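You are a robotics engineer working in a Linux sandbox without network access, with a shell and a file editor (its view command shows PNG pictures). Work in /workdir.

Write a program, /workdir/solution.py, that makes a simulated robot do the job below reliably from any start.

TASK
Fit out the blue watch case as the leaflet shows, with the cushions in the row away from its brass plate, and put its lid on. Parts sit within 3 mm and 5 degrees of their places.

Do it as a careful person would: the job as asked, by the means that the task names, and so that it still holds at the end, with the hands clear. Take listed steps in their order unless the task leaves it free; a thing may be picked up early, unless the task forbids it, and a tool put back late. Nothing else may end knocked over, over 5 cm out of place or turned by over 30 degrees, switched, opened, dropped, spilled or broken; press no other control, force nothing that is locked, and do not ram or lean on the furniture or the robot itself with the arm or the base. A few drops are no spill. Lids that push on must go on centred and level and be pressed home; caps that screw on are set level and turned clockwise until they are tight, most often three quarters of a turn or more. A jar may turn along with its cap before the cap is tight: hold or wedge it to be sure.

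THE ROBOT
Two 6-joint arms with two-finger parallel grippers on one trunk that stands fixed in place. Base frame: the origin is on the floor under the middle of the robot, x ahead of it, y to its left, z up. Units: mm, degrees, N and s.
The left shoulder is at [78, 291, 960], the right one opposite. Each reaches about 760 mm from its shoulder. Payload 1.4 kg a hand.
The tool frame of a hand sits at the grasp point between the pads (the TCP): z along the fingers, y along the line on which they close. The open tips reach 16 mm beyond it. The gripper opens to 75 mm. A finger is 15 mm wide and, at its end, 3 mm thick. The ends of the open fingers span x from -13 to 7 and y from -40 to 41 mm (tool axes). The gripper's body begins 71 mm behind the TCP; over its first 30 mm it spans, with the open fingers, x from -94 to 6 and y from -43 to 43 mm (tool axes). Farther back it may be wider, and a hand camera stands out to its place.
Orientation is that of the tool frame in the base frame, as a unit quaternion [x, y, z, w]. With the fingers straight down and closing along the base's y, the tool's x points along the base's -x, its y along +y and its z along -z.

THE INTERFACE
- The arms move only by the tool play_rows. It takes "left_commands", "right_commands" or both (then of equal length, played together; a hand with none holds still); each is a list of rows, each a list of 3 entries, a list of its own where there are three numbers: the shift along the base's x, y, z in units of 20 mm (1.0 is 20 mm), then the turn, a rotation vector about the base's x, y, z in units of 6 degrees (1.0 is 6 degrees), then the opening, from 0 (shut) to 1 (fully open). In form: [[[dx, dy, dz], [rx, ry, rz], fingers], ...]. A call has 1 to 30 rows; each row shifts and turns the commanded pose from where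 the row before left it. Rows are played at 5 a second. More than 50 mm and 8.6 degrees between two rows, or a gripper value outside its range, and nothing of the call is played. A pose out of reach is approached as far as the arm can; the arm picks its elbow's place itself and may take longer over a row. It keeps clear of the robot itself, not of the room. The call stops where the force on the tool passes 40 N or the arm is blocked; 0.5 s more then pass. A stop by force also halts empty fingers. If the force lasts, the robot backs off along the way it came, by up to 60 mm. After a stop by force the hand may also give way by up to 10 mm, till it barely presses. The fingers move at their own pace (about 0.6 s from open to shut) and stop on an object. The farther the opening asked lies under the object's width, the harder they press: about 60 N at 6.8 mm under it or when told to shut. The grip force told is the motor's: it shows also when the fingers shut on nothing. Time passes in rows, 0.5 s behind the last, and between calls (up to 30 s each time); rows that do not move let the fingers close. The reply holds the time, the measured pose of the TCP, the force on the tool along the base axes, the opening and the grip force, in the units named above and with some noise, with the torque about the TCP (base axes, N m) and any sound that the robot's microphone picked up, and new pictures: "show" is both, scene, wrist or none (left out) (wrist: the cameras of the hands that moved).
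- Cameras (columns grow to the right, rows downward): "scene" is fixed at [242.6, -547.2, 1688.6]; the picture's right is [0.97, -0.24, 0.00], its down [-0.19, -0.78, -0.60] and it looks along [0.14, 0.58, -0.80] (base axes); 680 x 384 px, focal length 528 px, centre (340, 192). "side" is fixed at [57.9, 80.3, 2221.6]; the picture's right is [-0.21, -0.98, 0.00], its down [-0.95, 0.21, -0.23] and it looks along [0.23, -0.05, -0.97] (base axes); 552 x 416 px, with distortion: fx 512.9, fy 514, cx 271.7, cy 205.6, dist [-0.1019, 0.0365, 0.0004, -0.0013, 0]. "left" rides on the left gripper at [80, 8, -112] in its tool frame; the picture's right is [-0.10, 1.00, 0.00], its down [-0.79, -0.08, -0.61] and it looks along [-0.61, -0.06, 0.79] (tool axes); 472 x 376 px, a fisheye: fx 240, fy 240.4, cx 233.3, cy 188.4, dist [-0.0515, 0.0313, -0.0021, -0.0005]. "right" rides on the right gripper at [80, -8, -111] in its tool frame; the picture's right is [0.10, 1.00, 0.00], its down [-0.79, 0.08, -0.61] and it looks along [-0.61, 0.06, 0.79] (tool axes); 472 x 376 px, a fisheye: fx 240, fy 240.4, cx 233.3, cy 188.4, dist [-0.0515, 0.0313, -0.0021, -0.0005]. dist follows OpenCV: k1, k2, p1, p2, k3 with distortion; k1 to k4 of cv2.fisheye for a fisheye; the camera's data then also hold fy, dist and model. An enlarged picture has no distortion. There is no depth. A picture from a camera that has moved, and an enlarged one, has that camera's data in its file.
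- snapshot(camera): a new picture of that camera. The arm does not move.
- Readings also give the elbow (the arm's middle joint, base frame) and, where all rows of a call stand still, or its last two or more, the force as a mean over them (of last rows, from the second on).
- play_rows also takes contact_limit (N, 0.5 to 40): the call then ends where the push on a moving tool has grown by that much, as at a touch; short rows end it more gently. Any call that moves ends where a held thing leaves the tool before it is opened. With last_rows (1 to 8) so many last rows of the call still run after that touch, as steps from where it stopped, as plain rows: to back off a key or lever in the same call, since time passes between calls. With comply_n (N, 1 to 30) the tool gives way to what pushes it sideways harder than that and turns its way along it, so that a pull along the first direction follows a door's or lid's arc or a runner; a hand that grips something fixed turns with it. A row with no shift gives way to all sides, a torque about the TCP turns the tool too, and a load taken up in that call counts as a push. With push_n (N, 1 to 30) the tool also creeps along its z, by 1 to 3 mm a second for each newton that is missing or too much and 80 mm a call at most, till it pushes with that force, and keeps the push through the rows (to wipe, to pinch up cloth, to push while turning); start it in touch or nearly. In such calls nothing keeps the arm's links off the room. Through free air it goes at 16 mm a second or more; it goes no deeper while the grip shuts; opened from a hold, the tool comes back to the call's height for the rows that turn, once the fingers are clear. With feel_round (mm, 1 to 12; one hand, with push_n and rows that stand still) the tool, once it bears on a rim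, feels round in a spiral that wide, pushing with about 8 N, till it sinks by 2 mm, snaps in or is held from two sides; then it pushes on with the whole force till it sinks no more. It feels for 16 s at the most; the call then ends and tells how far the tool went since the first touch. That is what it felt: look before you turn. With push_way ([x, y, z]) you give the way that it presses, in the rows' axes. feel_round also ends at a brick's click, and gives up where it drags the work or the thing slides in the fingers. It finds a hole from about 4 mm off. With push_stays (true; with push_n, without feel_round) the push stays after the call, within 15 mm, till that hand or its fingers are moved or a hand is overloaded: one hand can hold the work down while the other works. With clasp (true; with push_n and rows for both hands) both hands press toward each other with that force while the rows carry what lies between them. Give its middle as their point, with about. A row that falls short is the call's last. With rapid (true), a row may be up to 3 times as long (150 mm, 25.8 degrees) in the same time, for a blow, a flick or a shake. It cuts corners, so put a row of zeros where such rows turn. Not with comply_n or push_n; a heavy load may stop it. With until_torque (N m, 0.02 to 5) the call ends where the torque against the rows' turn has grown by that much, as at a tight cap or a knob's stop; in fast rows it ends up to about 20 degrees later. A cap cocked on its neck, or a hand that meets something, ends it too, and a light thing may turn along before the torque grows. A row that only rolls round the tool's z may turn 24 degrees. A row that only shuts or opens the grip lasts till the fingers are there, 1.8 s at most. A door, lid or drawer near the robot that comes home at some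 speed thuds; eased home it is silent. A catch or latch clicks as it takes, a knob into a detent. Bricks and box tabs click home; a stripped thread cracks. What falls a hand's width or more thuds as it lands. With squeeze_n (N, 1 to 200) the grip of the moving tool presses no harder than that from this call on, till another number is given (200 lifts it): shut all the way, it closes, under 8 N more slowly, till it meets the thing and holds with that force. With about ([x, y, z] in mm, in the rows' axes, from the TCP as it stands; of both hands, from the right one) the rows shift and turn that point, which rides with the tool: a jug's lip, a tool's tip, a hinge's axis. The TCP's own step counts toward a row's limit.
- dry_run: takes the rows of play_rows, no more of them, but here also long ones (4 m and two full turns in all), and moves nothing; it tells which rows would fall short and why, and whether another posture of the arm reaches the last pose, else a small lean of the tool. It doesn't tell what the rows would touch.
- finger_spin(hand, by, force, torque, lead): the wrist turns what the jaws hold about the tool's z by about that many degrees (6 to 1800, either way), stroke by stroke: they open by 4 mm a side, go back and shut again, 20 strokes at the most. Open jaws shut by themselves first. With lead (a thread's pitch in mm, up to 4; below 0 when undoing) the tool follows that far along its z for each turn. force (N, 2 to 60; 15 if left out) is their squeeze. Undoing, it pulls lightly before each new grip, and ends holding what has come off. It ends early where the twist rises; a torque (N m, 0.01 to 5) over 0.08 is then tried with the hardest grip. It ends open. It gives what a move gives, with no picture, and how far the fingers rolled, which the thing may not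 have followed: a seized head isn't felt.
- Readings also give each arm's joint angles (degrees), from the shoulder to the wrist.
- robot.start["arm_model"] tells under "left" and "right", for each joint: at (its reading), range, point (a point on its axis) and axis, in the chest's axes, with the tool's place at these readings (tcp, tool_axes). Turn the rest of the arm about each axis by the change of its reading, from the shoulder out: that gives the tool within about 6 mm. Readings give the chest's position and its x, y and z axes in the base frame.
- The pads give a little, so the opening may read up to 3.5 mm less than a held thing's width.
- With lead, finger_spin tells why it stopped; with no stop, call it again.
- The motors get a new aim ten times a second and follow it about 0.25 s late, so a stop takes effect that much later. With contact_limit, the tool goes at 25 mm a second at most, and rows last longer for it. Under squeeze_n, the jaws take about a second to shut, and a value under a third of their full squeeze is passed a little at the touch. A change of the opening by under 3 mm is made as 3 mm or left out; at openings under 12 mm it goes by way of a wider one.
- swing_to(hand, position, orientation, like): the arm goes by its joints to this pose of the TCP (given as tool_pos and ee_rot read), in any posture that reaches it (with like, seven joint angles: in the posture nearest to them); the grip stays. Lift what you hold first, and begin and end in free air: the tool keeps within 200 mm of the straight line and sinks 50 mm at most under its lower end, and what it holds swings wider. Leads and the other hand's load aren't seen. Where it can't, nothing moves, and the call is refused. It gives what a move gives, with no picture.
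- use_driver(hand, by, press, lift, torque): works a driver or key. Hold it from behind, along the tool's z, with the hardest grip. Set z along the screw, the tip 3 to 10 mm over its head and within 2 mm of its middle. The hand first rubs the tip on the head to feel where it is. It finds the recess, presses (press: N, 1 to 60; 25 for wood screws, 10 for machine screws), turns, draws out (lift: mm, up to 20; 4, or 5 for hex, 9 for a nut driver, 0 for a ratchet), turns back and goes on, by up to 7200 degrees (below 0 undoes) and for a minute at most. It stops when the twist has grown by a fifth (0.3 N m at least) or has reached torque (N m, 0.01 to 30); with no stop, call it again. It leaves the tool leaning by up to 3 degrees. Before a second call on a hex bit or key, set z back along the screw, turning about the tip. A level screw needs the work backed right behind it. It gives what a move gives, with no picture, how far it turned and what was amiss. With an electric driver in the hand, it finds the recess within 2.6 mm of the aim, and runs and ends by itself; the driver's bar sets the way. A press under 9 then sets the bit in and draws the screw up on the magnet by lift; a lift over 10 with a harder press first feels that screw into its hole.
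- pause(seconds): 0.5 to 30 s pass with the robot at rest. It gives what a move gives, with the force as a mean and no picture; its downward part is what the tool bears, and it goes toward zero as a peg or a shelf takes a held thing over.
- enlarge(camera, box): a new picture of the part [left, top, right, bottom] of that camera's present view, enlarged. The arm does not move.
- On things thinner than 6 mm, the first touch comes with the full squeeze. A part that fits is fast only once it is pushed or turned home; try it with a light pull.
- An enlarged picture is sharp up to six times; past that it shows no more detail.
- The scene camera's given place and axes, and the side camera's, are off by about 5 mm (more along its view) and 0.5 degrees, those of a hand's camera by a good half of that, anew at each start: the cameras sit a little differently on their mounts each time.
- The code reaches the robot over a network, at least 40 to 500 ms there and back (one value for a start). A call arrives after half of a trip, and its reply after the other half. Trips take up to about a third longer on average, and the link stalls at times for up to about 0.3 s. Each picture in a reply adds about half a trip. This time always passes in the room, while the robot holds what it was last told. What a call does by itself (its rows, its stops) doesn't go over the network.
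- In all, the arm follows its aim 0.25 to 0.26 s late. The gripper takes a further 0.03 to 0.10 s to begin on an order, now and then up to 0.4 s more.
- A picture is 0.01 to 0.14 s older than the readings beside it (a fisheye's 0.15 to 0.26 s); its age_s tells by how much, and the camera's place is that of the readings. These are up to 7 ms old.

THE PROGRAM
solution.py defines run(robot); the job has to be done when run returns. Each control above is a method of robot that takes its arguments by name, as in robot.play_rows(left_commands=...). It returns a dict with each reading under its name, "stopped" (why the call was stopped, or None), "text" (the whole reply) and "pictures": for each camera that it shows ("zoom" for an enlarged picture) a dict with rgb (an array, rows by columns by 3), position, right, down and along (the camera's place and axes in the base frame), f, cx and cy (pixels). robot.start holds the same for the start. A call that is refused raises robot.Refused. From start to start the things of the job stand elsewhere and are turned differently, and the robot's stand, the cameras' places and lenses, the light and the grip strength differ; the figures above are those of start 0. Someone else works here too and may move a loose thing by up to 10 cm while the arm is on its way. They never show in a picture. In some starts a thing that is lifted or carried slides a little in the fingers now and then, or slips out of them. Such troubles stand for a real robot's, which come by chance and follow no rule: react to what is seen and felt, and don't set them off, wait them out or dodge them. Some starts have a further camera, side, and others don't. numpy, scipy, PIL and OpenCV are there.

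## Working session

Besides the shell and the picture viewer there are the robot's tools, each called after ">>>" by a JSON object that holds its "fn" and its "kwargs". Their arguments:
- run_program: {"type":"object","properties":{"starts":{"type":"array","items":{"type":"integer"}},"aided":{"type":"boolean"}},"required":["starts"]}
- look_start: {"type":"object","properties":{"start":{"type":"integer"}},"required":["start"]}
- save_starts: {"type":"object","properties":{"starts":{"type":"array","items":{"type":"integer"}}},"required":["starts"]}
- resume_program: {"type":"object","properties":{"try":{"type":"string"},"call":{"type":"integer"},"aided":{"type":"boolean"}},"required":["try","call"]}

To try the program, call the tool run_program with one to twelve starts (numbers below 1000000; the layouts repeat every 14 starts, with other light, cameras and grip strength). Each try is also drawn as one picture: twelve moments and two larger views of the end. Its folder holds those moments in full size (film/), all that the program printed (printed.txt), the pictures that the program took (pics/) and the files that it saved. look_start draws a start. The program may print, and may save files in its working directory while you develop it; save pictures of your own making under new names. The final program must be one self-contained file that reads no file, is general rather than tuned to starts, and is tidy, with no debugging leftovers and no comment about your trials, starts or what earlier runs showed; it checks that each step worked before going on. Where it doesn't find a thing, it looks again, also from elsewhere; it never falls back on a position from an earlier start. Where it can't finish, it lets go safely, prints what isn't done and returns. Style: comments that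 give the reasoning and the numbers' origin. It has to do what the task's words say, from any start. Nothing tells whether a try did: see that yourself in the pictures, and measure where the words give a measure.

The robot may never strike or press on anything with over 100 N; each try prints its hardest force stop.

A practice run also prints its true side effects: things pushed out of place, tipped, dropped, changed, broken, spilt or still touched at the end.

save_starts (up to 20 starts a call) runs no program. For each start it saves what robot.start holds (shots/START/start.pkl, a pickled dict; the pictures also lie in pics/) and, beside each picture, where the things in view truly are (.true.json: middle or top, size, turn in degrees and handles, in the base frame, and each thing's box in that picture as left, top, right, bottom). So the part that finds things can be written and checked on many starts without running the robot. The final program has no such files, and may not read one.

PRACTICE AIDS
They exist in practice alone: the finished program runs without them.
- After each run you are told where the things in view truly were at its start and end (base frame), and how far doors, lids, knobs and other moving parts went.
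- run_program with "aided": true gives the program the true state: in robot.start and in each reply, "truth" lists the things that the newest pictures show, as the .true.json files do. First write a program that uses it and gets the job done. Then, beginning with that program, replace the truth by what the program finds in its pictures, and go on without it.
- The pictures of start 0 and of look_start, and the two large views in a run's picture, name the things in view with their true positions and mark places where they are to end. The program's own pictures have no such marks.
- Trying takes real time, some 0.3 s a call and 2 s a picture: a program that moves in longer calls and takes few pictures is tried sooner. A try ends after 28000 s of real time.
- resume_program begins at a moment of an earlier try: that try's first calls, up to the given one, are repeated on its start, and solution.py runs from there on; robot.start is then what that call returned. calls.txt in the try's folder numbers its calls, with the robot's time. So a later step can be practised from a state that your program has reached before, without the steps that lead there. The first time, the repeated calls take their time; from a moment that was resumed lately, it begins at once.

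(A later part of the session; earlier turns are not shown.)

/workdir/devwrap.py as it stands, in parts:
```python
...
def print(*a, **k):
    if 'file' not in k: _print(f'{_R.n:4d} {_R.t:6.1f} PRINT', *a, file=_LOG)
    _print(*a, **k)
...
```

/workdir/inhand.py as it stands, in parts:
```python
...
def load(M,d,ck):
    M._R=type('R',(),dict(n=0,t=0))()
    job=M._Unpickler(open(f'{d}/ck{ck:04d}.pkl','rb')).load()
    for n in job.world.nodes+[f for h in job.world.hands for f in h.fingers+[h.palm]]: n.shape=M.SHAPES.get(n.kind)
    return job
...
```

```bash
cd /workdir && cat src/arm.py src/fit.py devwrap.py exp4.py
```

```text
from plan import *
# ------------------------------------------------------------------------------------------------
# Moving one arm. Goals are true poses of the jaws; the rows are differences of readings.
# ------------------------------------------------------------------------------------------------

FAST, SLOW, CREEP = 35.0, 8.0, 2.5      # mm a row; a degree counts like 5 mm
SAFE_Z = TABLE_Z + 75                   # 20 mm above the highest thing, the lid's strap
TRAIL = np.array([0.13, 0.42, 0.22, 0.25, 0.2, 0.14])   # degrees by which friction holds each joint back


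class Trouble(Exception):
    """A step didn't go as planned. The job then takes stock and plans anew."""


def reading(reply, side):
    return pose(reply[side + '_tool_pos'], Rotation.from_quat(reply[side + '_ee_rot']).as_matrix())


def spaced(poses, pace):
    """Poses for the rows along a path. They start and end gently, or the soft arm would swing."""
    twists = np.array([twist_to(a, b) for a, b in zip(poses, poses[1:])])
    efforts = np.maximum(norm(twists[:, :3]), 5 * norm(twists[:, 3:])) / pace + 1e-9
    ends = np.cumsum(efforts)
    rows = np.arange(1.0, np.ceil(ends[-1] + min(2, ends[-1])) + 1)
    speeds = np.minimum(np.minimum(rows, rows[::-1]), 3)
    marks = np.cumsum(speeds) / speeds.sum() * ends[-1]
    which = np.minimum(np.searchsorted(ends, marks), len(ends) - 1)
    return nudged(poses[which], twists[which] * (1 - (ends[which] - marks) / efforts[which])[:, None])


class Arm:
    def __init__(self, robot, world, hand):
        self.robot, self.world, self.hand, self.side = robot, world, hand, hand.kind
        self.opening = 75.0
        self.aim = hand.read        # what the arm would read if nothing held it back
        self.trail = np.zeros(6)
        self.felt = np.zeros(3)     # the upward force on the tool, and the torques about x and y

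    @property
    def load(self):
        return next((thing for thing in self.world.known() if thing.parent is self.hand), None)

    def jaws_for(self, T):
        """Where the jaws are when their load is at T."""
        return T @ inv(self.load.local) @ self.hand.jaws.local

    def take_in(self, reply):
        self.world.moved(self.hand, reading(reply, self.side))
        self.hand.set_gap(reply[self.side + '_finger_gap'])
        force = reply.get(self.side + '_mean force', reply[self.side + '_ft_force'])
        self.felt = np.r_[force[2], reply[self.side + '_torque'][:2]]

    def play(self, steps, **options):
        rows = [[(step[:3] / 20).tolist(), (step[3:] / 6).tolist(), self.opening / 75] for step in steps]
        for first in range(0, len(rows), 30):
            reply = self.robot.play_rows(**{self.side + '_commands': rows[first:first + 30]}, **options)
            self.take_in(reply)
            if reply['stopped']:
                self.aim = self.hand.read
                raise Trouble(reply['stopped'])

    def follow(self, jaws, pace):
        """Go through these poses. The rows start from the reading, which mends the last move's error."""
        path = np.concatenate([[self.hand.read], self.hand.reading_for(np.array(jaws))])
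        aims = np.concatenate([path[:1], spaced(path, pace)])
        steps = [twist_to(a, b) for a, b in zip(aims, aims[1:])] + [np.zeros(6)]
        # A joint that turns round stands still till its friction is taken up, so that much is added.
        steps[0] = steps[0] + self.turn_joints(5 * twist_to(*path[-2:]), path[-1])
        self.aim = path[-1]
        self.play(steps)

    def turn_joints(self, twist, read):
        """Keep track of how the joints trail. Gives the part of the twist that is lost in that."""
        joints, before = self.hand.effects(read)[:, 6:12], self.trail
        self.trail = np.clip(before + np.linalg.lstsq(joints, twist, rcond=None)[0], -TRAIL, TRAIL)
        return joints @ (self.trail - before)

    def inch(self, jaws):
        """A step of a few mm. Half of the last one's error is mended; the rest is mostly chance."""
        start = nudged(self.aim, 0.55 * twist_to(self.aim, self.hand.read))
        step = twist_to(start, self.hand.reading_for(jaws))
        step[2] = min(step[2], 0)       # a step up would overshoot, and lift the part out again
        self.aim = nudged(start, step)
        self.turn_joints(step, self.aim)
        rows = int(np.ceil(max(norm(step[:3]), 2 * norm(step[3:]), 2) / 1.5))
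        self.play([step / rows] * rows + [np.zeros(6)] * 3)     # still rows give a mean of the force

    def resistance(self, free):
        """How hard something bears from below (N). A push on a long part's end shows best as torque."""
        grown = self.felt - free
        return grown[0] + 8 * norm(grown[1:])

    def sway(self, twist):
        """Out by that twist, as far to the other side, and back."""
        self.play(np.outer([1] * 4 + [-1] * 8 + [1] * 4 + [0] * 3, twist / 4))

    def go(self, jaws, pace=SLOW):
        self.follow([jaws], pace)

    def rise(self, height, pace=SLOW):
        self.go(raised(self.hand.jaws.T, height), pace)

    def set_fingers(self, opening, squeeze=None):
        self.opening = min(opening, 75.0)
        self.play(np.zeros((2, 6)), **({'squeeze_n': squeeze} if squeeze else {}))

    def settle(self):
        """Wait till the arm has stopped swinging; a picture is older than the readings beside it."""
        for _ in range(8):
            before = self.hand.read
            self.take_in(self.robot.pause(seconds=0.5))
            if norm(twist_to(before, self.hand.read)[:3]) < 0.35:
                break

    def picture(self):
        self.settle()
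        data = self.robot.snapshot(camera=self.side)['pictures'][self.side]
        self.world.moved(self.hand, camera_pose(data) @ inv(self.hand.mount))
        return Picture(data, self.hand)

    def travel(self, goal, leaflet):
        """Up, across and down. The wrist's three joints each turn evenly, so none passes its end."""
        hand, pivot = self.hand, PIVOT[self.side]
        ends, share = np.array([hand.jaws.T, goal]), np.linspace(0, 1, 21)[:, None]
        wrists = apply(ends, WRIST)
        wrist = wrists[0] + share * (wrists[1] - wrists[0])
        out = unit((wrist - pivot) * [1, 1, 0])
        down = np.array([hand_axes(np.degrees(np.arctan2(y, x)), 0) for x, y, _ in out])
        angles = Rotation.from_matrix(np.swapaxes(down[[0, -1]], 1, 2) @ ends[:, :3, :3]).as_euler('YXZ')
        axes = down @ Rotation.from_euler('YXZ', angles[0] + share * (angles[1] - angles[0])).as_matrix()
        path = pose(wrist - axes @ WRIST, axes)
        points = hand_points(self.opening)
        if self.load:
            points = np.vstack([points, apply(inv(hand.jaws.T) @ self.load.T, self.load.shape.points)])
        path[:, 2, 3] += np.maximum(SAFE_Z - apply(path, points)[..., 2].min(1), 0)
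        for _ in range(20):     # draw the path in where it is out of reach or near the leaflet
            tight = (hand.spare(path) < 8) & (norm(apply(path, WRIST) - pivot) > 450)
            tight |= clearance(apply(path, points), [leaflet] if leaflet else []) < 10
            path[:, :3, 3] -= 6 * out * np.minimum(np.convolve(tight, [0.5, 1, 0.5], 'same'), 1)[:, None]
        self.follow([*path, goal], FAST)
        if norm(twist_to(hand.jaws.T, goal)[:3]) > 30:
            raise Trouble(f'the {self.side} arm fell short of its goal')
from arm import *
# ------------------------------------------------------------------------------------------------
# Fitting a held part into its seat
# ------------------------------------------------------------------------------------------------

TOUCH = 2.3         # N; five times the noise, and less than it takes to pivot the long divider in the jaws
SWAY = 7.5          # mm; the soft wrist gives by about 5 before a part that rests on a rim begins to slide
AIMS = (0, 0, 1.3, -1.3, 0)     # mm beside a slot, for each attempt with one grip; its mouth catches within 1.5


class Fitting:
    """A part has half a millimetre of play, and the arm strays by as much. So the part comes down
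    tilted and a little off to one side, till its low corner is between the walls. It slides over
    till that corner bears on them, and only then comes level. Each step is short and ends by feeling
    for resistance. A divider that has landed beside its slot is swayed across it; any part that
    still doesn't go on is lifted and aimed anew.

    A stage is the low corner's height, how far the part has slid toward it, and the share of the tilt.
    """

    def __init__(self, case, arm, goal, look):
        self.case, self.arm, self.thing, self.goal, self.look = case, arm, arm.load, goal, look
        kind = self.thing.kind
        self.slotted = 'divider' in kind
        # The low side; how much lower it is along x and y; the low corner's depth; the slide's start and end.
        if self.slotted:    # the end near the camera goes first
            low = goal[:2, 0].round() * np.sign(self.thing.T[:3, 0] @ arm.hand.T[:3, 0])
            dips, self.depth, self.before, self.after = 18 * low, 23, 0, 2.5
        elif kind == 'lid':     # it goes round the liner, so the slide is reversed; this tilt spares the reach
            low = np.sign(apply(inv(case.T), PIVOT[arm.side]))[:2]
            dips, self.depth, self.before, self.after = (9, 7) * low, 30, 3.5, -4
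        else:       # a cushion's round edges guide it in as it is; the outer rolls slide up to their walls
            dips, self.depth, self.before, self.after = np.array(DIPS.get(kind, (0, 0))), 27.5, -3, 2.5
            low = np.sign(dips + [goal[0, 3] - CELLS[0] if kind == 'roll' else 0, 0])
        self.low, self.across = np.r_[low, 0], np.cross(UP, np.r_[low, 0])
        self.foot = np.array(corners(*zip(self.thing.shape.low[:2], self.thing.shape.high[:2]), (0,)))
        size = np.ptp(apply(goal, self.foot), axis=0)[:2]
        self.tilt = np.degrees(np.cross(UP, np.r_[dips / size, 0]))
        self.corner, self.length = np.r_[low * size / 2, 0], size.max()
        self.offset = np.zeros(2)       # mm across a divider: of all of it, and of its high end alone
        self.free = arm.felt

    def target(self, height, slid, tilted, sway=(0, 0)):
        aside, swung = self.offset + sway
        turn = UP * swung / self.length
        shift = self.low * slid + self.across * aside - np.cross(turn, self.corner)
        T = nudged(self.goal, np.r_[shift, self.tilt * tilted + np.degrees(turn)])
        return raised(T, height - apply(T, self.foot)[:, 2].min())

    def jaws(self, *stage):
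        return self.arm.jaws_for(self.case.T @ self.target(*stage))

    def in_case(self, points):
        return apply(inv(self.case.T) @ self.thing.T, points)

    def heights(self):
        return self.in_case(self.foot)[:, 2]

    def pass_through(self, start, end, limit=TOUCH, sway=(SWAY, 0)):
        """Step from one stage to another. False as soon as something is in the way, and stays there."""
        way = norm(apply(self.target(*end), self.foot) - apply(self.target(*start), self.foot)).max()
        for stage in np.linspace(start, end, int(np.ceil(way / 3.2)) + 1)[1:]:
            self.arm.inch(self.jaws(*stage))
            dbg_step(self, stage)
            if self.arm.resistance(self.free) > limit and self.slotted and self.heights().max() > self.goal[2, 3] + 5:
                self.arm.sway(twist_to(self.jaws(*stage), self.jaws(*stage, sway)))
                dbg_step(self, stage, 'sway')
            if self.arm.resistance(self.free) > limit:
                return False
        return True

    def dip(self):
        """Bring the low corner between the walls. False if it has landed on them."""
        # A divider overlaps the liner by only 2.8 mm, and a sinking arm drifts outward. So its end
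        # is aimed farther over the liner, or it could come down inside it and beside the slot.
        outward = unit((self.thing.T[:3, 3] - PIVOT[self.arm.side]) * [1, 1, 0])
        over = self.before + self.slotted * (0.7 - self.case.T[:3, :3] @ self.low @ outward)
        hover, mouth, down = (RIM + 12, over, 1), (RIM - 3, over, 1), (self.depth, self.before, 1)
        self.arm.go(self.jaws(*hover))
        self.look()
        self.free = self.arm.felt
        passed = self.pass_through(hover, mouth) and self.pass_through(mouth, down)
        inside = self.heights().min() < (RIM + SHELL) / 2
        if inside and not passed and self.slotted:      # it stands on the shell, and is drawn off that
            self.pass_through(down, (self.depth, self.before - 3, 1), np.inf)
        dbg('  dip', passed, self.heights().min(), self.offset, over)
        return passed or inside

    def level(self, drop):
        """Slide the low corner home and bring the others down beside it. Gives the last stage, if they are in."""
        home = (self.depth, self.after, 1)
        self.pass_through((self.depth, self.before, 1), home, np.inf)
        self.look(pushed=True)
        if self.slotted:    # the low end is in its slot, so any offset that it seems to have is the picture's
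            self.offset[0] = (self.in_case(self.goal[:3, :3].T @ self.corner) - self.goal[:3, 3]) @ self.across
        self.arm.inch(self.jaws(*home))
        # A part is in once its high corner is well below what that could land on: for a divider
        # the shell, for the lid the liner, for the others a divider, whose top is at 33.7.
        if self.slotted:
            inside, last = SHELL - 4, (SHELL - 12, self.after, 0.35)
        elif self.thing.kind == 'lid':
            inside, last = (RIM + SHELL) / 2, (SHELL - 0.5, self.after, 0)
        else:
            inside, last = 31, (max(self.depth, FLOOR + min(drop(), DROP)), self.after, 0)
        passed = self.pass_through(home, last, TOUCH if self.slotted else 2.5 * TOUCH, (0, SWAY))
        passed &= self.arm.resistance(self.free) < TOUCH
        dbg('  level', passed, self.heights().max(), self.offset, self.after)
        return last if passed or self.heights().max() < inside else None

    def sink(self, stage, drop):
        """Go down till the part stands, or till it is that far above its seat. False if it sticks."""
        bottom = self.goal[2, 3] + (drop or -5)
        self.pass_through(stage, (min(bottom, stage[0]), self.after / 3, 0), (3 if self.slotted else 2) * TOUCH)
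        dbg('  sink', drop, self.arm.resistance(self.free), twist_to(self.goal, inv(self.case.T) @ self.thing.T))
        return self.heights().mean() < self.goal[2, 3] + drop + 5

    def enter(self, attempt, drop):
        """True once the part is in; if not, it is lifted clear again. drop() tells how high the fingers must stay."""
        self.offset = np.array([AIMS[attempt], -AIMS[attempt - 1]], float) * self.slotted
        stage = self.dip() and self.level(drop)
        if stage and self.sink(stage, min(drop(), DROP + 1)):
            return True
        self.arm.rise(RIM + 16 - self.heights().min())
        return False


# ---- development only
import pickle, time, os, sys, traceback, glob
np.set_printoptions(precision=1, suppress=True, linewidth=200)
_LOG = open('dbg.txt', 'a', buffering=1)
class _Robot:
    def __init__(s, robot, n=0):
        s.r, s.n, s.start, s.Refused, s.t = robot, n, robot.start, robot.Refused, robot.start.get('t', 0); s.calls = []; s.last = robot.start
    def __getattr__(s, name):
        if name.startswith('__'): raise AttributeError(name)
        def call(**kw):
            s.n += 1
            if s.n > 1100: dbg('PRINT too many calls'); raise SystemExit
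            r = getattr(s.r, name)(**kw)
            s.t = r.get('t', s.t)
            if name != 'snapshot': s.last = r
            s.calls.append((s.n, name, kw, {k: v for k, v in r.items() if k != 'pictures'}))
            if r.get('stopped'): dbg('STOPPED', r['stopped'])
            for line in r.get('text', '').split('\n'):
                if 'sound' in line.lower() or 'heard' in line.lower(): dbg('SOUND', line)
            return r
        return call
    def __reduce__(s): return (_get_robot, ())
def _get_robot(): return _R
def dbg(*a):
    print(f'{_R.n:4d} {_R.t:6.1f}', *[round(float(x), 2) if isinstance(x, (float, np.floating)) else tuple(round(float(y), 2) for y in x) if isinstance(x, tuple) else x for x in a], file=_LOG)
def dbg_force(arm):
    return np.array(_R.last.get(arm.side + '_mean force', _R.last[arm.side + '_ft_force']))
_print = print
def print(*a, **k):
    if 'file' not in k: _print(f'{_R.n:4d} {_R.t:6.1f} PRINT', *a, file=_LOG)
    _print(*a, **k)
_held = [None]
def dbg_held(arm, picture=None):
    if not arm.load: return
    if picture is None: _held[0] = arm.load.local
    else: dbg('  held', twist_to(_held[0], arm.load.local), arm.world.match(picture, [arm.load]), 'gap', arm.hand.gap)
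def dbg_step(f, stage, tag='step'):
    h = f.in_case(f.foot)[:, 2]; T = inv(f.case.T) @ f.thing.T
    e = (apply(T, f.foot) - apply(f.target(*stage), f.foot)); o = np.argsort(apply(f.goal, f.foot) @ f.low)
    dbg('    ' + tag, tuple(stage), 'h', round(h.min(), 1), round(h.max(), 1), 'R', round(f.arm.resistance(f.free), 1), np.round(f.arm.felt - f.free, 2).tolist(), 'low', e[o[-1], :2], 'high', e[o[0], :2])
def dbg_refit(thing, better, share, count, new_share, new_count, old):
    if better or thing.parent is None or not isinstance(thing.parent, Hand): dbg('refit', 'TAKEN' if better else 'no', thing.kind, thing.sightings, (share, count), (new_share, new_count), twist_to(old, thing.local))
def dbg_move(m):
    dbg('=== MOVE', m.thing.kind, m.hand.kind, 'lean', round(np.degrees(np.arccos(-m.local[2, 2]))), 'seat', m.seat, 'cost', m.cost, 'from', m.thing.T[:3, 3], 'to', m.goal[:3, 3], 'wall', round(time.time() - _T0))
def dbg_look(job, arm):
    W, pic = job.world, job.picture
    im = cv2.resize(pic.rgb[..., ::-1].astype(np.uint8), None, fx=2, fy=2, interpolation=cv2.INTER_CUBIC)
    B = W.bodies(pic.hand); L = Lines(pic, B, B[:-1])
    if len(L.uv):
        L.scan(3); pl, w = L.nearest(np.zeros(len(L.uv)), 1.5)
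        for uv, p, ww in zip(L.uv, pl, w):
            c = (0, 255, 0) if ww > 0.25 and abs(p) < 0.6 else (0, 255, 255) if ww > 0.25 and abs(p) < 1.2 else (0, 0, 255)
            cv2.circle(im, tuple(np.rint(((uv + .5) * 2 - .5) * 16).astype(int)), 14, c, -1, cv2.LINE_AA, 4)
    cv2.imwrite(f'o{_R.n:04d}.jpg', im, [1, 88])
def dbg_checkpoint(job, tag=''):
    keep = job.__dict__.pop('picture', None), job.__dict__.pop('colours', None)
    shapes = [(n, n.shape) for n in job.world.nodes + [f for h in job.world.hands for f in h.fingers + [h.palm]]]
    for n, _ in shapes: n.shape = None
    with open(f'ck{_R.n:04d}.pkl', 'wb') as f: _Pickler(f).dump(job)
    for n, s in shapes: n.shape = s
    job.picture, job.colours = keep
    pickle.dump(_R.calls, open('calls.pkl', 'wb'))
    dbg('checkpoint', tag)
    if len(job.seated) or 0 in SKIP:
        for k in SKIP: 
            job.seated[k] = Move(0, None, Node('cushion'), 0, None, k); job.seated[k].thing = None
    if STOP_AFTER is not None and len(job.seated) >= STOP_AFTER: raise SystemExit
_sits = Job.sits
Job.sits = lambda s, m, *a: True if m.thing is None else _sits(s, m, *a)
class _Pickler(pickle.Pickler):
    def persistent_id(s, o):
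        if isinstance(o, type) and globals().get(o.__name__) is o and o.__module__ == Job.__module__: return o.__name__
        if isinstance(o, _Robot): return '_R'
class _Unpickler(pickle.Unpickler):
    def persistent_load(s, name): return globals()[name]
def run(robot):
    global _R, _T0
    _R, _T0 = _Robot(robot), time.time()
    pickle.dump(dict(robot.start, pictures={k: v for k, v in robot.start['pictures'].items() if k in ('left', 'right')}), open('start.pkl', 'wb'))
    try:
        if RESUME:
            _R.n = int(RESUME[-8:-4]); job = _Unpickler(open(RESUME, 'rb')).load()
            for n in job.world.nodes + [f for h in job.world.hands for f in h.fingers + [h.palm]]: n.shape = SHAPES.get(n.kind)
        else:
            job = Job(_R)
        job.run()
    except SystemExit:
        pass
    except BaseException:
        dbg(traceback.format_exc()); print(traceback.format_exc()[-600:])
    dbg('END wall', round(time.time() - _T0))
    pickle.dump(_R.calls, open('calls.pkl', 'wb'))

# ---- experiment: let parts fall during a carry, to get pictures of fallen parts
_play = Arm.play
def _dropping_play(self, steps, **options):
    if getattr(self, 'drop_at', None) is None: return _play(self, steps, **options)
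    k = min(int(len(steps) * self.drop_at), len(steps) - 1); self.drop_at = None
    steps = list(steps)[:k + 3] + [np.zeros(6)] * 2
    rows = [[(s[:3] / 20).tolist(), (s[3:] / 6).tolist(), (self.opening if i < k else min(self.hand.gap + 10, 75)) / 75] for i, s in enumerate(steps)]
    self.take_in(self.robot.play_rows(**{self.side + '_commands': rows[-30:]}))
    self.set_fingers(0); self.aim = self.hand.read
    raise Trouble('dev drop')
Arm.play = _dropping_play
def _run(job):
    while len(job.seated) < 4 or job.unchecked:
        try:
            if job.troubled: job.recover()
            job.survey()
            if not job.unchecked: job.carry()
            if job.unchecked: job.check()
        except Trouble as t:
            print('Setback', t); job.troubled = True
    rng = np.random.default_rng(int(job.case.T[0, 3]))
    for kind, f in (('cushion', 0.95), ('roll', 0.35), ('cushion', 0.45), ('roll', 0.55), ('roll', 0.9), ('pad', 0.7), ('coffer', 0.6)):
        try:
            things = [p for p in job.parts if p.kind == kind and p in job.world.known() and not getattr(p, 'dropped', 0)]
            g = GRIPS[kind]; moves = []
            for t in things:
                for hand, c in job.planner.take_costs(t).items():
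                    c = c + g.cost + 5 * g.rough + 5 * (g.cost > 2.4) + 2 * np.isinf(g.seat_cost); moves.append(Move(c.min(), hand, t, c.argmin(), t.T))
            m = job.move = cheapest(moves); dbg_move(m)
            if np.isinf(m.cost): continue
            arm = job.arms[m.hand.kind]; job.take(arm, m); m.thing.dropped = 1
            target = job.case.T @ pose([rng.uniform(-20, 110) * (1 if arm.side == 'right' else rng.choice([-1, 1])), rng.uniform(-50, 30), 70])
            goal = pose(target[:3, 3] + [0, 0, 45], hand_axes(np.degrees(np.arctan2(*(target[:2, 3] - PIVOT[arm.side][:2])[::-1])), 25))
            goal[:3, :3] = rot(UP * rng.uniform(-25, 25)) @ arm.hand.jaws.T[:3, :3]
            arm.drop_at = f
            job.travel(arm, goal)
        except Trouble as t:
            print('Setback', kind, t); job.recover()
    for side, x, y, z, heading, lean in VIEWS[:8]:
        try:
            job.travel(job.arms[side], pose([x, y, z], hand_axes(heading, lean)), 75); job.look(job.arms[side]); dbg_checkpoint(job)
        except Trouble as t: print('Setback', t); job.recover()
    job.overlook((20, 30, 40)); dbg_checkpoint(job)
    dbg('PRINT missing', [t.kind for t in job.missing()])
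    for arm in job.arms.values(): job.park(arm)
Job.run = _run
```

```bash
cd /workdir; cat fake.py; cat f1.py f3.py; cat rep2.py lg.py ut.py
```

```text
"""An ideal robot with my own renderer: tests the program's flow. fake.py LAYOUT [fault ...]"""
import sys,os,pickle,json,glob,types,time
import numpy as np,cv2
lay=int(sys.argv[1]); FAULT=dict(a.split('=') for a in sys.argv[2:])
d=f'/tmp/fake{lay}'; os.system(f'rm -rf {d}; mkdir {d}'); os.chdir(d)
m=types.ModuleType('sol'); sys.modules['sol']=m; exec(compile(open('/workdir/solution.py').read(),'solution.py','exec'),m.__dict__)
g=m.__dict__; globals().update({k:v for k,v in g.items() if not k.startswith('_') and k not in('run','print','d','m','g')})
KIND={'watch case':'case','long divider':'long divider','short divider':'short divider','watch cushion':'cushion','ring roll':'roll','cufflink pad':'pad','stud coffer':'coffer','case lid':'lid','divider holder':'holder'}
def truth(s):
    seen={}
    for k in (s%14,s%14+14):
      for f in glob.glob(f'/workdir/shots/{k}/pics/*.true.json'):
        for t in json.load(open(f))['things']:
            if t['name'] in KIND and not any(n==t['name'] and norm(np.array(c)-t['centre'])<5 for n,c in seen): seen[(t['name'],tuple(t['centre']))]=t
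    out=[(KIND[t['name']],pose(t['centre'][:2]+[740.],yaw=t['yaw'])) for k,t in sorted(seen.items())]
    L=[T for k,T in out if k=='long divider'][0]; S=[T for k,T in out if k=='short divider'][0]
    if (inv(L)@S)[1,3]>0: L=L@pose(yaw=180)
    H=L@pose([0,-48,0])
    return [x for x in out if 'divider' not in x[0] and x[0]!='holder']+[('holder',H)]+[(k,H@pose([0,y,8])) for (k,_),y in zip(SEATS,HOLDER_SLOTS)]
class Robot:
    class Refused(Exception): pass
    def __init__(s):
        s.start=pickle.load(open(f'/workdir/shots/{lay}/start.pkl','rb')); s.t=0
        s.H={h:Hand(h,reading(s.start,h),camera_pose(s.start['pictures'][h])) for h in PIVOT}
        for h in s.H.values(): h.set_gap(75.)
        s.things=[Node(k,T) for k,T in truth(lay)]; s.case=[t for t in s.things if t.kind=='case'][0]; s.grips=0; s.rows=0
    def held(s,h): return next((t for t in s.things if t.parent is h),None)
    def reply(s,stopped=None):
        r=dict(t=s.t,stopped=stopped,text='')
        for k,h in s.H.items():
            t=s.held(h); f=0
            if t and t is not s.case:
                p=apply(t.T,t.shape.points); c=apply(inv(s.case.T),p); inside=(abs(c[:,:2].mean(0))<[125,65]).all()
                f=max(0,0.8*((SHELL if t.kind=='lid' else FLOOR)*inside+740-p[:,2].min()))
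                if inside and FAULT.get('block')==t.kind and s.grips<=int(FAULT.get('till',99)): f=max(0,0.8*(776-p[:,2].min()))
            r.update({k+'_tool_pos':h.read[:3,3].tolist(),k+'_ee_rot':Rotation.from_matrix(h.read[:3,:3]).as_quat().tolist(),k+'_ft_force':[0,0,f],k+'_torque':[0,0,0],k+'_finger_gap':h.gap})
        return r
    def leave(s,t,upright=True):
        T=t.T; c=inv(s.case.T)@T; t.parent=None
        if t is not s.case and (abs(c[:2,3])<[120,60]).all(): t.parent=s.case; t.local=pose([*c[:2,3],SHELL if t.kind=='lid' else FLOOR],yaw=yaw_of(c))
        else: t.local=pose([*T[:2,3],748 if 'divider' in t.kind else 740],yaw=yaw_of(T))
    def play_rows(s,**kw):
        for k,h in s.H.items():
            for a,b,o in kw.get(k+'_commands',[]):
                assert norm(a)*20<=50 and norm(b)*6<=8.6 and 0<=o<=1,(a,b,o)
                s.t+=0.2; h.set_reading(nudged(h.read,np.r_[np.array(a)*20,np.array(b)*6])); t=s.held(h)
                sp=posture(k,h.read)[2]
                if sp<-1: dbg('FAKE out of reach',float(sp))
                if t is None and o==0 and h.gap>1:
                    tip=apply(h.T,np.outer([12,8,4,0,-4],UP))
                    for x in sorted(s.things,key=lambda x:x.kind=='case'):
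                        if x.kind!='holder' and clearance(tip,[(x.shape,x.T)])<1.0:
                            w=np.ptp(apply(inv(h.T)@x.T,x.shape.points)[:,1]); w={'case':8.5,'lid':16}.get(x.kind,4 if 'divider' in x.kind else w)
                            x.local=inv(h.T)@x.T; x.parent=h; h.set_gap(min(w,h.gap)-1); s.grips+=1; s.rows=0; break
                    else: h.set_gap(0.)
                elif t is None or o*75>h.gap+1:
                    if t: s.leave(t)
                    h.set_gap(o*75)
                s.rows+=1
                if t and s.grips==int(FAULT.get('drop',-1)) and s.rows==9:
                    s.leave(t); h.set_gap(0.); return s.reply('the held thing left the tool')
                if t and s.grips==int(FAULT.get('slide',-1)) and s.rows==12: t.local=nudged(t.local,np.array([3,0,5,0,5,0.]))
                if t and s.grips==int(FAULT.get('move',-1)) and s.rows==12: s.case.local=nudged(s.case.local,np.array([-10,-60,0,0,0,15.]))
        s.t+=0.5; return s.reply()
    def pause(s,seconds): s.t+=seconds; return s.reply()
    def snapshot(s,camera):
        h=s.H[camera]; D=dict(s.start['pictures'][camera]); C=h.read@h.mount
        D.update(position=C[:3,3],right=C[:3,0],down=C[:3,1],along=C[:3,2]); P=Picture(D,h)
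        uv=np.stack(np.meshgrid(np.arange(472.),np.arange(376.)),2).reshape(-1,2)+np.random.uniform(-.5,.5,(472*376,2))
        _,o,p,n=cast(C[:3,3],P.rays(uv),s.things+h.fingers+[h.palm])
        rgb=np.array(list(COLOURS.values()),np.float32)[p]*np.where(n[:,2]>LIT,1,0.46)[:,None]
        D['rgb']=cv2.GaussianBlur(rgb.reshape(376,472,3).astype(np.float32),(0,0),0.8).astype(np.uint8)
        return dict(s.reply(),pictures={camera:D})
R=Robot(); m.run(R)
for t in R.things:
    if t.parent is not R.case and t.kind not in('case','holder'): print('LEFT',t.kind,t.T[:3,3])
"""Offline: fallen-thing search on recorded pictures. scenes() yields (name, job, kinds)."""
import sys,pickle,glob,time,cv2,numpy as np
from replay import module
from inhand import pic, load
from ut import mont
M=module('/workdir/solution.py'); np.set_printoptions(precision=1,suppress=True,linewidth=200)
def setpic(job,d,n,side,C):
    W=job.world; hand=job.arms[side].hand; D=pic(d,n,side); W.moved(hand,M.camera_pose(D)@M.inv(hand.mount)); hand.set_gap(C[n-1][3][side+'_finger_gap'])
    job.picture=M.Picture(D,hand); W.fit(job.picture,W.known()+hand.fingers); job.colours=M.Colours(job.picture)
def views(run,ck,last,forget=()):
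    d='/workdir/runs/'+run; C={c[0]:c for c in pickle.load(open(d+'/calls.pkl','rb'))}
    for n in range(ck,last+1):
        if n in C and C[n][1]=='snapshot':
            job=load(M,d,ck)
            for t in job.world.things:
                if t.local is not None and (isinstance(t.parent,M.Hand) or getattr(t,'dropped',0) or t.kind in forget): job.world.forget(t)
            setpic(job,d,n,C[n][2]['camera'],C); yield n,job
def draw(job,things,box=None,z=3):
    P,W=job.picture,job.world; im=cv2.resize(P.rgb[...,::-1].astype(np.uint8),None,fx=z,fy=z,interpolation=cv2.INTER_CUBIC)
    L=M.Lines(P,W.bodies(P.hand),things)
    if len(L.uv):
        L.scan(3); pl,w=L.nearest(np.zeros(len(L.uv)),1.5)
        for uv,p,ww in zip(L.uv,pl,w): cv2.circle(im,tuple(np.rint(((uv+.5)*z-.5)*16).astype(int)),16,(0,255,0) if ww>.25 and abs(p)<1.2 else (0,0,255),-1,cv2.LINE_AA,4)
    c=np.clip(P.pixels(M.apply(things[0].T,things[0].shape.centre))[0],box,P.size-box).astype(int)*z
    return im[c[1]-box*z:c[1]+box*z,c[0]-box*z:c[0]+box*z].copy()
from f1 import *
import copy
ims=[]
def shots(run,ns,ck=None):
    out=[]
    for n in ns:
        for k,job in views(run,ck or n,n):
            if k==n: job.picture.hand=copy.deepcopy(job.picture.hand); out.append(job.colours); last=job
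    return last,out
S={'a':('022_start4',(321,349),None,('roll','roll','roll','cushion','cushion','pad')),'A':('022_start4',(321,324,328,331),None,('roll','roll','roll','cushion','cushion','pad')),
'b':('021_start17',(718,721),711,('lid',)),'B':('021_start17',(721,724,728),711,('lid',)),'c':('022_start13',(372,378),None,('roll','roll')),'d':('022_start10',(186,189),180,('short divider',)),'D':('022_start10',(193,197,200),180,('short divider',))}
for key in sys.argv[1]:
    run,ns,ck,kinds=S[key]; job,sh=shots(run,ns,ck)
    for kind in kinds:
        th=[t for t in job.missing() if t.kind==kind][0]; t0=time.time(); out=M.find_fallen(job.world,sh,th)
        print(run,ns,kind,round(time.time()-t0,1),len(out))
        out.sort(key=lambda o:-o[0]-o[2]/2)
        for o in out[:int(sys.argv[2])]:
            c=M.apply(o[3],th.shape.centre); print('   share %.2f merit %.2f %.2f'%o[:3],c,'up',(o[3][2,:3]*10).round().astype(int),'x',(o[3][:2,0]*10).round().astype(int),'z',(o[3][:2,2]*10).round().astype(int))
        if out and out[0][0]>0.6:
            o=out[0]; job.world.set(th,o[3],None,[.5]*6)
            for c in sh[-2:]:
                job.picture=c.picture; im=draw(job,[th],*( (100,1) if kind=='lid' else (50,2) if 'div' in kind else (33,3))); cv2.putText(im,'%.2f %.2f'%(o[0],o[2]),(2,12),0,.45,(0,255,255)); ims.append(im)
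cv2.imwrite('/workdir/v/m%s.png'%(sys.argv[3] if len(sys.argv)>3 else 1),mont(ims,6))
import sys,re,glob
pat=sys.argv[1]
for d in sorted(glob.glob(pat if pat.startswith('/') else f'/workdir/runs/{pat}'+('' if 'start' in pat else '*'))):
    print('#####',d.split('/')[-1],end=''); out=''
    for l in open(d+'/dbg.txt'):
        l=re.sub(r' +',' ',l.strip()).replace('[ ','[').replace(' ]',']'); w=l.split(' ')
        if 'MOVE' in l: out+='\n'+w[0]+' '+re.sub(r' from.*','',' '.join(w[4:])).replace(' divider','').replace('lean ','L').replace('seat ','s').replace('cost ','c').replace('left','l').replace('right','r')
        elif ' dip ' in l or ' level ' in l: out+=f' {w[2][0]}{"+" if w[3]=="True" else "-"}{round(float(w[4]))}'
        elif ' sway ' in l: out+=' ~'
        elif ' sink ' in l: out+=f' drop{round(float(w[3]))} R{round(float(w[4]))} z{w[7]}'
        elif ' seated' in l: out+=' S'+re.search(r'\[.*\]',l).group(0).replace('. ',' ').replace('-0 ','0 ')+' '+' '.join(x[:4] for x in w[-2:-1])
        elif re.search('PRINT|Traceback|Error|STOPPED|SOUND|END|FAKE',l): out+='\n  !! '+l[:130]
        elif 'TAKEN' in l: out+=' (refit '+w[4]+' '+l[l.rindex('['):]+')'
        elif ' lost ' in l: out+=' (lost '+w[3]+')'
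    print(out)
import sys,re
d,a,b=sys.argv[1],int(sys.argv[2]),int(sys.argv[3])
for l in open(f'/workdir/runs/{d}/dbg.txt'):
    w=l.split()
    if w and w[0].isdigit() and a<=int(w[0])<=b and 'checkpoint' not in l and (len(sys.argv)<5 or re.search(sys.argv[4],l)):
        l=re.sub(r'np.float64\(([^)]*)\)',lambda m:m.group(1)[:4],l); l=re.sub(r' +',' ',' '.join(l.split(None,2)[::2]).strip()).replace('[ ','[').replace(' ]',']').replace(', ',',')
        print(l[:170])
import numpy as np, cv2
def mont(ims, cols):
    h=max(i.shape[0] for i in ims); w=max(i.shape[1] for i in ims)
    rows=(len(ims)+cols-1)//cols
    M=np.zeros((rows*h,cols*w,3),np.uint8)
    for k,i in enumerate(ims):
        if i.ndim==2: i=cv2.cvtColor(i,cv2.COLOR_GRAY2BGR)
        M[(k//cols)*h:(k//cols)*h+i.shape[0],(k%cols)*w:(k%cols)*w+i.shape[1]]=i
    return M
if __name__=='__main__':
    import sys
    out,cols,scale=sys.argv[1],int(sys.argv[2]),float(sys.argv[3])
    ims=[]
    for f in sys.argv[4:]:
        im=cv2.resize(cv2.imread(f),None,fx=scale,fy=scale,interpolation=cv2.INTER_CUBIC if scale>1 else cv2.INTER_AREA)
        cv2.putText(im,f.split('/')[-1][:-4],(3,14),0,0.5,(0,255,255),1)
        ims.append(im)
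    cv2.imwrite(out,mont(ims,cols))
```

View /workdir/start0/pics/000_scene.png

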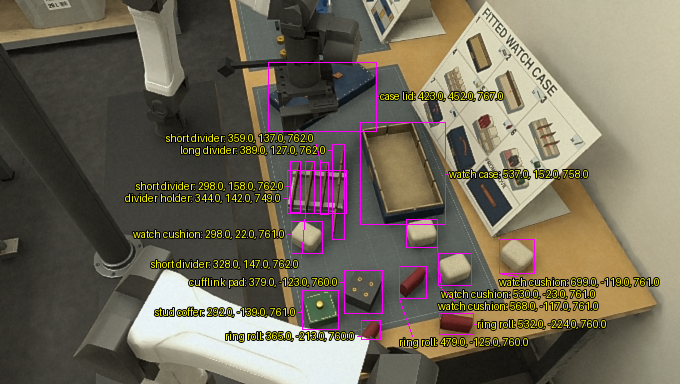

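```bash
cd /workdir && python3 -c "
import pickle,numpy as np
s=pickle.load(open('shots/0/start.pkl','rb'))
m=s['arm_model']['left']
print(m.keys())
for j in m['joints'] if 'joints' in m else m: print(j)
C=pickle.load(open('runs/020_start0/calls.pkl','rb'))
for c in C:
    if c[3].get('stopped'): print(c[0],c[3]['stopped'])
g=[(c[3]['left_finger_gap'],c[3]['right_finger_gap']) for c in C if c[1]=='pause']
print(g[:30])
"; grep -h STOPPED runs/02[012]*/dbg.txt | cut -c1-200; cat replay.py inhand.py | head -60
```

```text
dict_keys(['at', 'range', 'point', 'axis', 'slides', 'tcp', 'tool_axes'])
at
range
point
axis
slides
tcp
tool_axes
487 stopped in row 5 (right hand): the held thing left the tool; the commanded pose is now the measured one
[(75.0, 75.0), (75.0, 75.0), (75.0, 75.0), (75.0, 75.0), (75.0, 75.0), (75.0, 75.0), (75.0, 75.0), (75.0, 75.0), (75.0, 75.0), (75.0, 75.0), (75.0, 75.0), (19.8, 75.0), (3.4, 75.0), (3.4, 75.0), (3.4, 75.0), (3.4, 75.0), (16.4, 75.0), (16.4, 75.0), (20.1, 75.0), (3.1, 75.0), (3.1, 75.0), (3.1, 75.0), (3.1, 75.0), (16.1, 75.0), (20.1, 75.0), (3.1, 75.0), (3.1, 75.0), (3.1, 75.0), (3.1, 75.0), (3.1, 75.0)]
 487  844.0 STOPPED stopped in row 5 (right hand): the held thing left the tool; the commanded pose is now the measured one
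 426  738.0 STOPPED stopped in row 6 (right hand): the held thing left the tool; the commanded pose is now the measured one
 243  394.8 STOPPED stopped in row 12 (left hand): the held thing left the tool; the commanded pose is now the measured one
 711 1162.5 STOPPED stopped in row 8 (left hand): the held thing left the tool; the commanded pose is now the measured one
 178  325.1 STOPPED stopped in row 9 (left hand): the held thing left the tool; the commanded pose is now the measured one
"""Replays a recorded try through its own solution.py (or another), with hooks."""
import sys,os,pickle,glob,json,types,copy,cv2,numpy as np
class Fake:
    Refused=RuntimeError
    def __init__(s,d):
        s.C=pickle.load(open(d+'/calls.pkl','rb')); s.i=0
        s.pics=[f for f in sorted(glob.glob(d+'/pics/*.png'),key=lambda f:int(os.path.basename(f).split('_')[0])) if not os.path.basename(f).startswith('000')]
        st=int(d.split('start')[-1]); f=f'/workdir/shots/{st}/start.pkl'
        s.start=pickle.load(open(f if os.path.exists(f) else f'/workdir/shots/{st%14}/start.pkl','rb'))
        if os.path.exists(d+'/start.pkl'): s.start=pickle.load(open(d+'/start.pkl','rb'))
    def __getattr__(s,name):
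        def call(**kw):
            if s.i>=len(s.C): raise SystemExit
            n,nm,k,r=s.C[s.i]; s.i+=1
            if nm!=name: print('diverged at',n,nm,name); raise SystemExit
            r=dict(r)
            if name=='snapshot':
                f=s.pics.pop(0); j=json.load(open(f[:-4]+'.json')); j['rgb']=cv2.imread(f)[...,::-1].copy(); r['pictures']={kw['camera']:j}
            return r
        return call
def module(path):
    os.makedirs('/tmp/rp%d'%os.getpid(),exist_ok=True); os.chdir('/tmp/rp%d'%os.getpid())
    m=types.ModuleType('sol'); sys.modules['sol']=m; exec(compile(open(path).read(),path,'exec'),m.__dict__); m.dbg_look=lambda *a:None
    return m
"""Offline: re-estimates a recorded move from its checkpoint up to the first held views."""
import sys,re,pickle,glob,json,cv2,numpy as np
from replay import module
def moves(d,kind):
    out=[];ck=None
    for l in open(d+'/dbg.txt'):
        w=l.split()
        if 'checkpoint' in l: ck=int(w[0])
        if 'MOVE' in l: m=re.search(r'MOVE (.*) (left|right) lean (\d+)',l); cur=dict(ck=ck,n=int(w[0]),kind=m.group(1),side=m.group(2),lean=int(m.group(3)),at=np.array(l.split('from [')[1].split(']')[0].split(),float),held=[]); out.append(cur)
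        if 'in hand' in l: cur['grip']=int(w[0])
        if ' held [' in l: cur['held'].append(int(w[0]))
    return [m for m in out if m['kind']==kind and m['held'] and m['ck']==m['n']]
_P={}
def pic(d,n,side):
    if d not in _P:
        C=pickle.load(open(d+'/calls.pkl','rb'))
        _P[d]=dict(zip([c[0] for c in C if c[1]=='snapshot'],[f for f in sorted(glob.glob(d+'/pics/*.png'),key=lambda f:int(f.split('/')[-1].split('_')[0])) if '/000' not in f]))
    f=_P[d][n]; assert side in f; j=json.load(open(f[:-4]+'.json')); j['rgb']=cv2.imread(f)[...,::-1].copy(); return j
def load(M,d,ck):
    M._R=type('R',(),dict(n=0,t=0))()
    job=M._Unpickler(open(f'{d}/ck{ck:04d}.pkl','rb')).load()
    for n in job.world.nodes+[f for h in job.world.hands for f in h.fingers+[h.palm]]: n.shape=M.SHAPES.get(n.kind)
    return job
def LOOSE(M,W,th,hand):
    if getattr(M,'GRAV',0):
        g=np.r_[hand.T[2,:3],0,0,0]*6; W.cover[th.slot,th.slot]+=np.outer(g,g); W.loosen(th,[.3,.1,.3,.1,M.GRAV,.1])
    else: W.loosen(th,[3,.3,3,.3,3,.3])
def run(M,d,C,m,upto=2):
    job=load(M,d,m['ck']); W=job.world; arm=job.arms[m['side']]; hand=arm.hand
    th=min((t for t in W.known() if t.kind==m['kind']),key=lambda t:np.linalg.norm(t.T[:3,3]-m['at'])); P=[]
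    for n in range(m['ck']+1,m['held'][:upto][-1]+1):
        _,name,kw,r=C[n]
        if name!='snapshot':
            for a in job.arms.values(): a.take_in(r)
            continue
        D=pic(d,n,m['side']); W.moved(hand,M.camera_pose(D)@M.inv(hand.mount)); p=M.Picture(D,hand)
```

```bash
cd /workdir && python3 -c "
import pickle,numpy as np
s=pickle.load(open('shots/0/start.pkl','rb'))
m=s['arm_model']['left']
print(m['at'],m['range'])
C=pickle.load(open('runs/020_start0/calls.pkl','rb'))
print([(c[0],c[1],c[3]['right_finger_gap']) for c in C[484:492]])
print(C[486][3]['text'])
"; cp -r src src_022
```

```text
[26.68, 8.3, 0.0, 95.42, 76.08, 89.62, 26.72] [[-148.0, 173.0], [-88.0, 118.0], [0.0, 0.0], [2.0, 175.0], [-88.0, 88.0], [2.0, 178.0], [-118.0, 118.0]]Traceback (most recent call last):
  File "<string>", line 7, in <module>
    print([(c[0],c[1],c[3]['right_finger_gap']) for c in C[484:492]])
                      ~~~~^^^^^^^^^^^^^^^^^^^^
KeyError: 'right_finger_gap'
```

```bash
cd /workdir && python3 -c "
import pickle,numpy as np
C=pickle.load(open('runs/020_start0/calls.pkl','rb'))
print([(c[0],c[1],c[3].get('right_finger_gap')) for c in C[482:492]])
print(C[486][3]['text'][:900])
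"; for r in 020_start0 020_start11 021_start17 022_start10; do grep -h -B3 -A1 STOPPED runs/$r/dbg.txt | cut -c1-150; done
```

```text
[(483, 'play_rows', 17.4), (484, 'pause', 17.4), (485, 'snapshot', None), (486, 'play_rows', 17.4), (487, 'play_rows', 7.1), (488, 'pause', 0.0), (489, 'pause', 0.0), (490, 'pause', 0.0), (491, 'play_rows', 0.0), (492, 'play_rows', 74.7)]
t: 844.0
left_tool_pos: [276.4, 454.1, 981.5]
left_ee_rot: [-0.284, 0.959, 0.001, 0.006]
left_ft_force: [0.1, 0.1, 0.4]
left_torque: [0.01, -0.05, 0.02]
left_finger_gap: 25.4
left_gripper_force: 0.0
left_joint angles: [-35.2, 7.5, 0.0, 96.1, 75.7, 89.9, -2.1]
left_elbow: [103.9, 331.2, 1222.1]
right_tool_pos: [356.4, -151.0, 846.7]
right_ee_rot: [-0.432, 0.899, 0.024, 0.065]
right_ft_force: [-1.3, -0.7, -0.2]
right_torque: [0.01, 0.02, 0.03]
right_finger_gap: 7.1
right_gripper_force: 0.2
right_joint angles: [28.4, 21.2, 0.0, 109.7, 41.5, 87.6, -22.8]
right_elbow: [162.0, -245.0, 1206.2]
right joints allow a turn about the tool's z of: [150.0, -90.0]
chest position: [0.2, -0.1, 960.1]
chest axes: [[1.0, -0.0001, 0.0], [0.0001, 1.0, 0.0], [0.0, 0.0, 1.0]]
stopped in row 5 (right hand): the held thing left the tool; the commanded pose is now the measured one
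 476  822.5 === MOVE roll right lean 10 seat None cost 2.93 from [ 366.9 -214.6  740.5] to [346.3 -70.2 740. ] wall 1251
 482  836.5 grip error [ 0.6  0.6  0.7  0.   0.2 -0.2]
 485  840.0 gap 17.4 18 in hand [ 1.3 -0.  -0.8 -0.1 -0.2 -0.4]
 487  844.0 STOPPED stopped in row 5 (right hand): the held thing left the tool; the commanded pose is now the measured one
 487  844.0 PRINT Setback: stopped in row 5 (right hand): the held thing left the tool; the commanded pose is now the measured one.
 417  719.9 === MOVE cushion right lean 10 seat None cost 8.75 from [ 519.9 -141.9  740. ] to [ 507.8 -142.1  740. ] wall 1129
 422  730.8 grip error [ 0.  -0.5  1.7  0.   0.1  0.2]
 425  734.4 gap 50.7 54.5 in hand [-2.2  0.  -1.6 -0.2 -0.5  0.1]
 426  738.0 STOPPED stopped in row 6 (right hand): the held thing left the tool; the commanded pose is now the measured one
 426  738.0 PRINT Setback: stopped in row 6 (right hand): the held thing left the tool; the commanded pose is now the measured one.
 233  377.0 === MOVE cushion left lean 28 seat 4 cost 1.65 from [ 346.9 -179.8  740.4] to [-90.  30.   6.] wall 566
 238  385.6 grip error [ 0.6 -2.   2.4 -0.3 -0.1  0.1]
 241  389.0 gap 40.6 44.0 in hand [ 0.4  0.3 -1.9 -0.6  0.2 -0.9]
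 243  394.8 STOPPED stopped in row 12 (left hand): the held thing left the tool; the commanded pose is now the measured one
 243  394.8 PRINT Setback: stopped in row 12 (left hand): the held thing left the tool; the commanded pose is now the measured one.
--
 700 1146.3 === MOVE lid left lean 10 seat 13 cost 0.01 from [458.2 419.8 739.6] to [ 0.  0. 29.] wall 1657
 706 1155.8 grip error [-1.4 -1.1  0.1 -0.3  0.4 -0.1]
 709 1158.1 gap 15.7 16 in hand [-1.9  0.4  0.5 -0.4 -0.4  0.1]
 711 1162.5 STOPPED stopped in row 8 (left hand): the held thing left the tool; the commanded pose is now the measured one
 711 1162.5 PRINT Setback: stopped in row 8 (left hand): the held thing left the tool; the commanded pose is now the measured one.
 168  306.1 === MOVE short divider left lean 28 seat 3 cost 0.53 from [332.1 113.5 748.1] to [60.  0.  6.] wall 429
 173  317.3 grip error [ 0.1  0.7  1.5 -0.4  0.  -0.5]
 176  320.0 gap 3.1 4 in hand [ 0.5 -0.1  0.5 -0.4  0.6 -0.2]
 178  325.1 STOPPED stopped in row 9 (left hand): the held thing left the tool; the commanded pose is now the measured one
 178  325.1 PRINT Setback stopped in row 9 (left hand): the held thing left the tool; the commanded pose is now the measured one
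```

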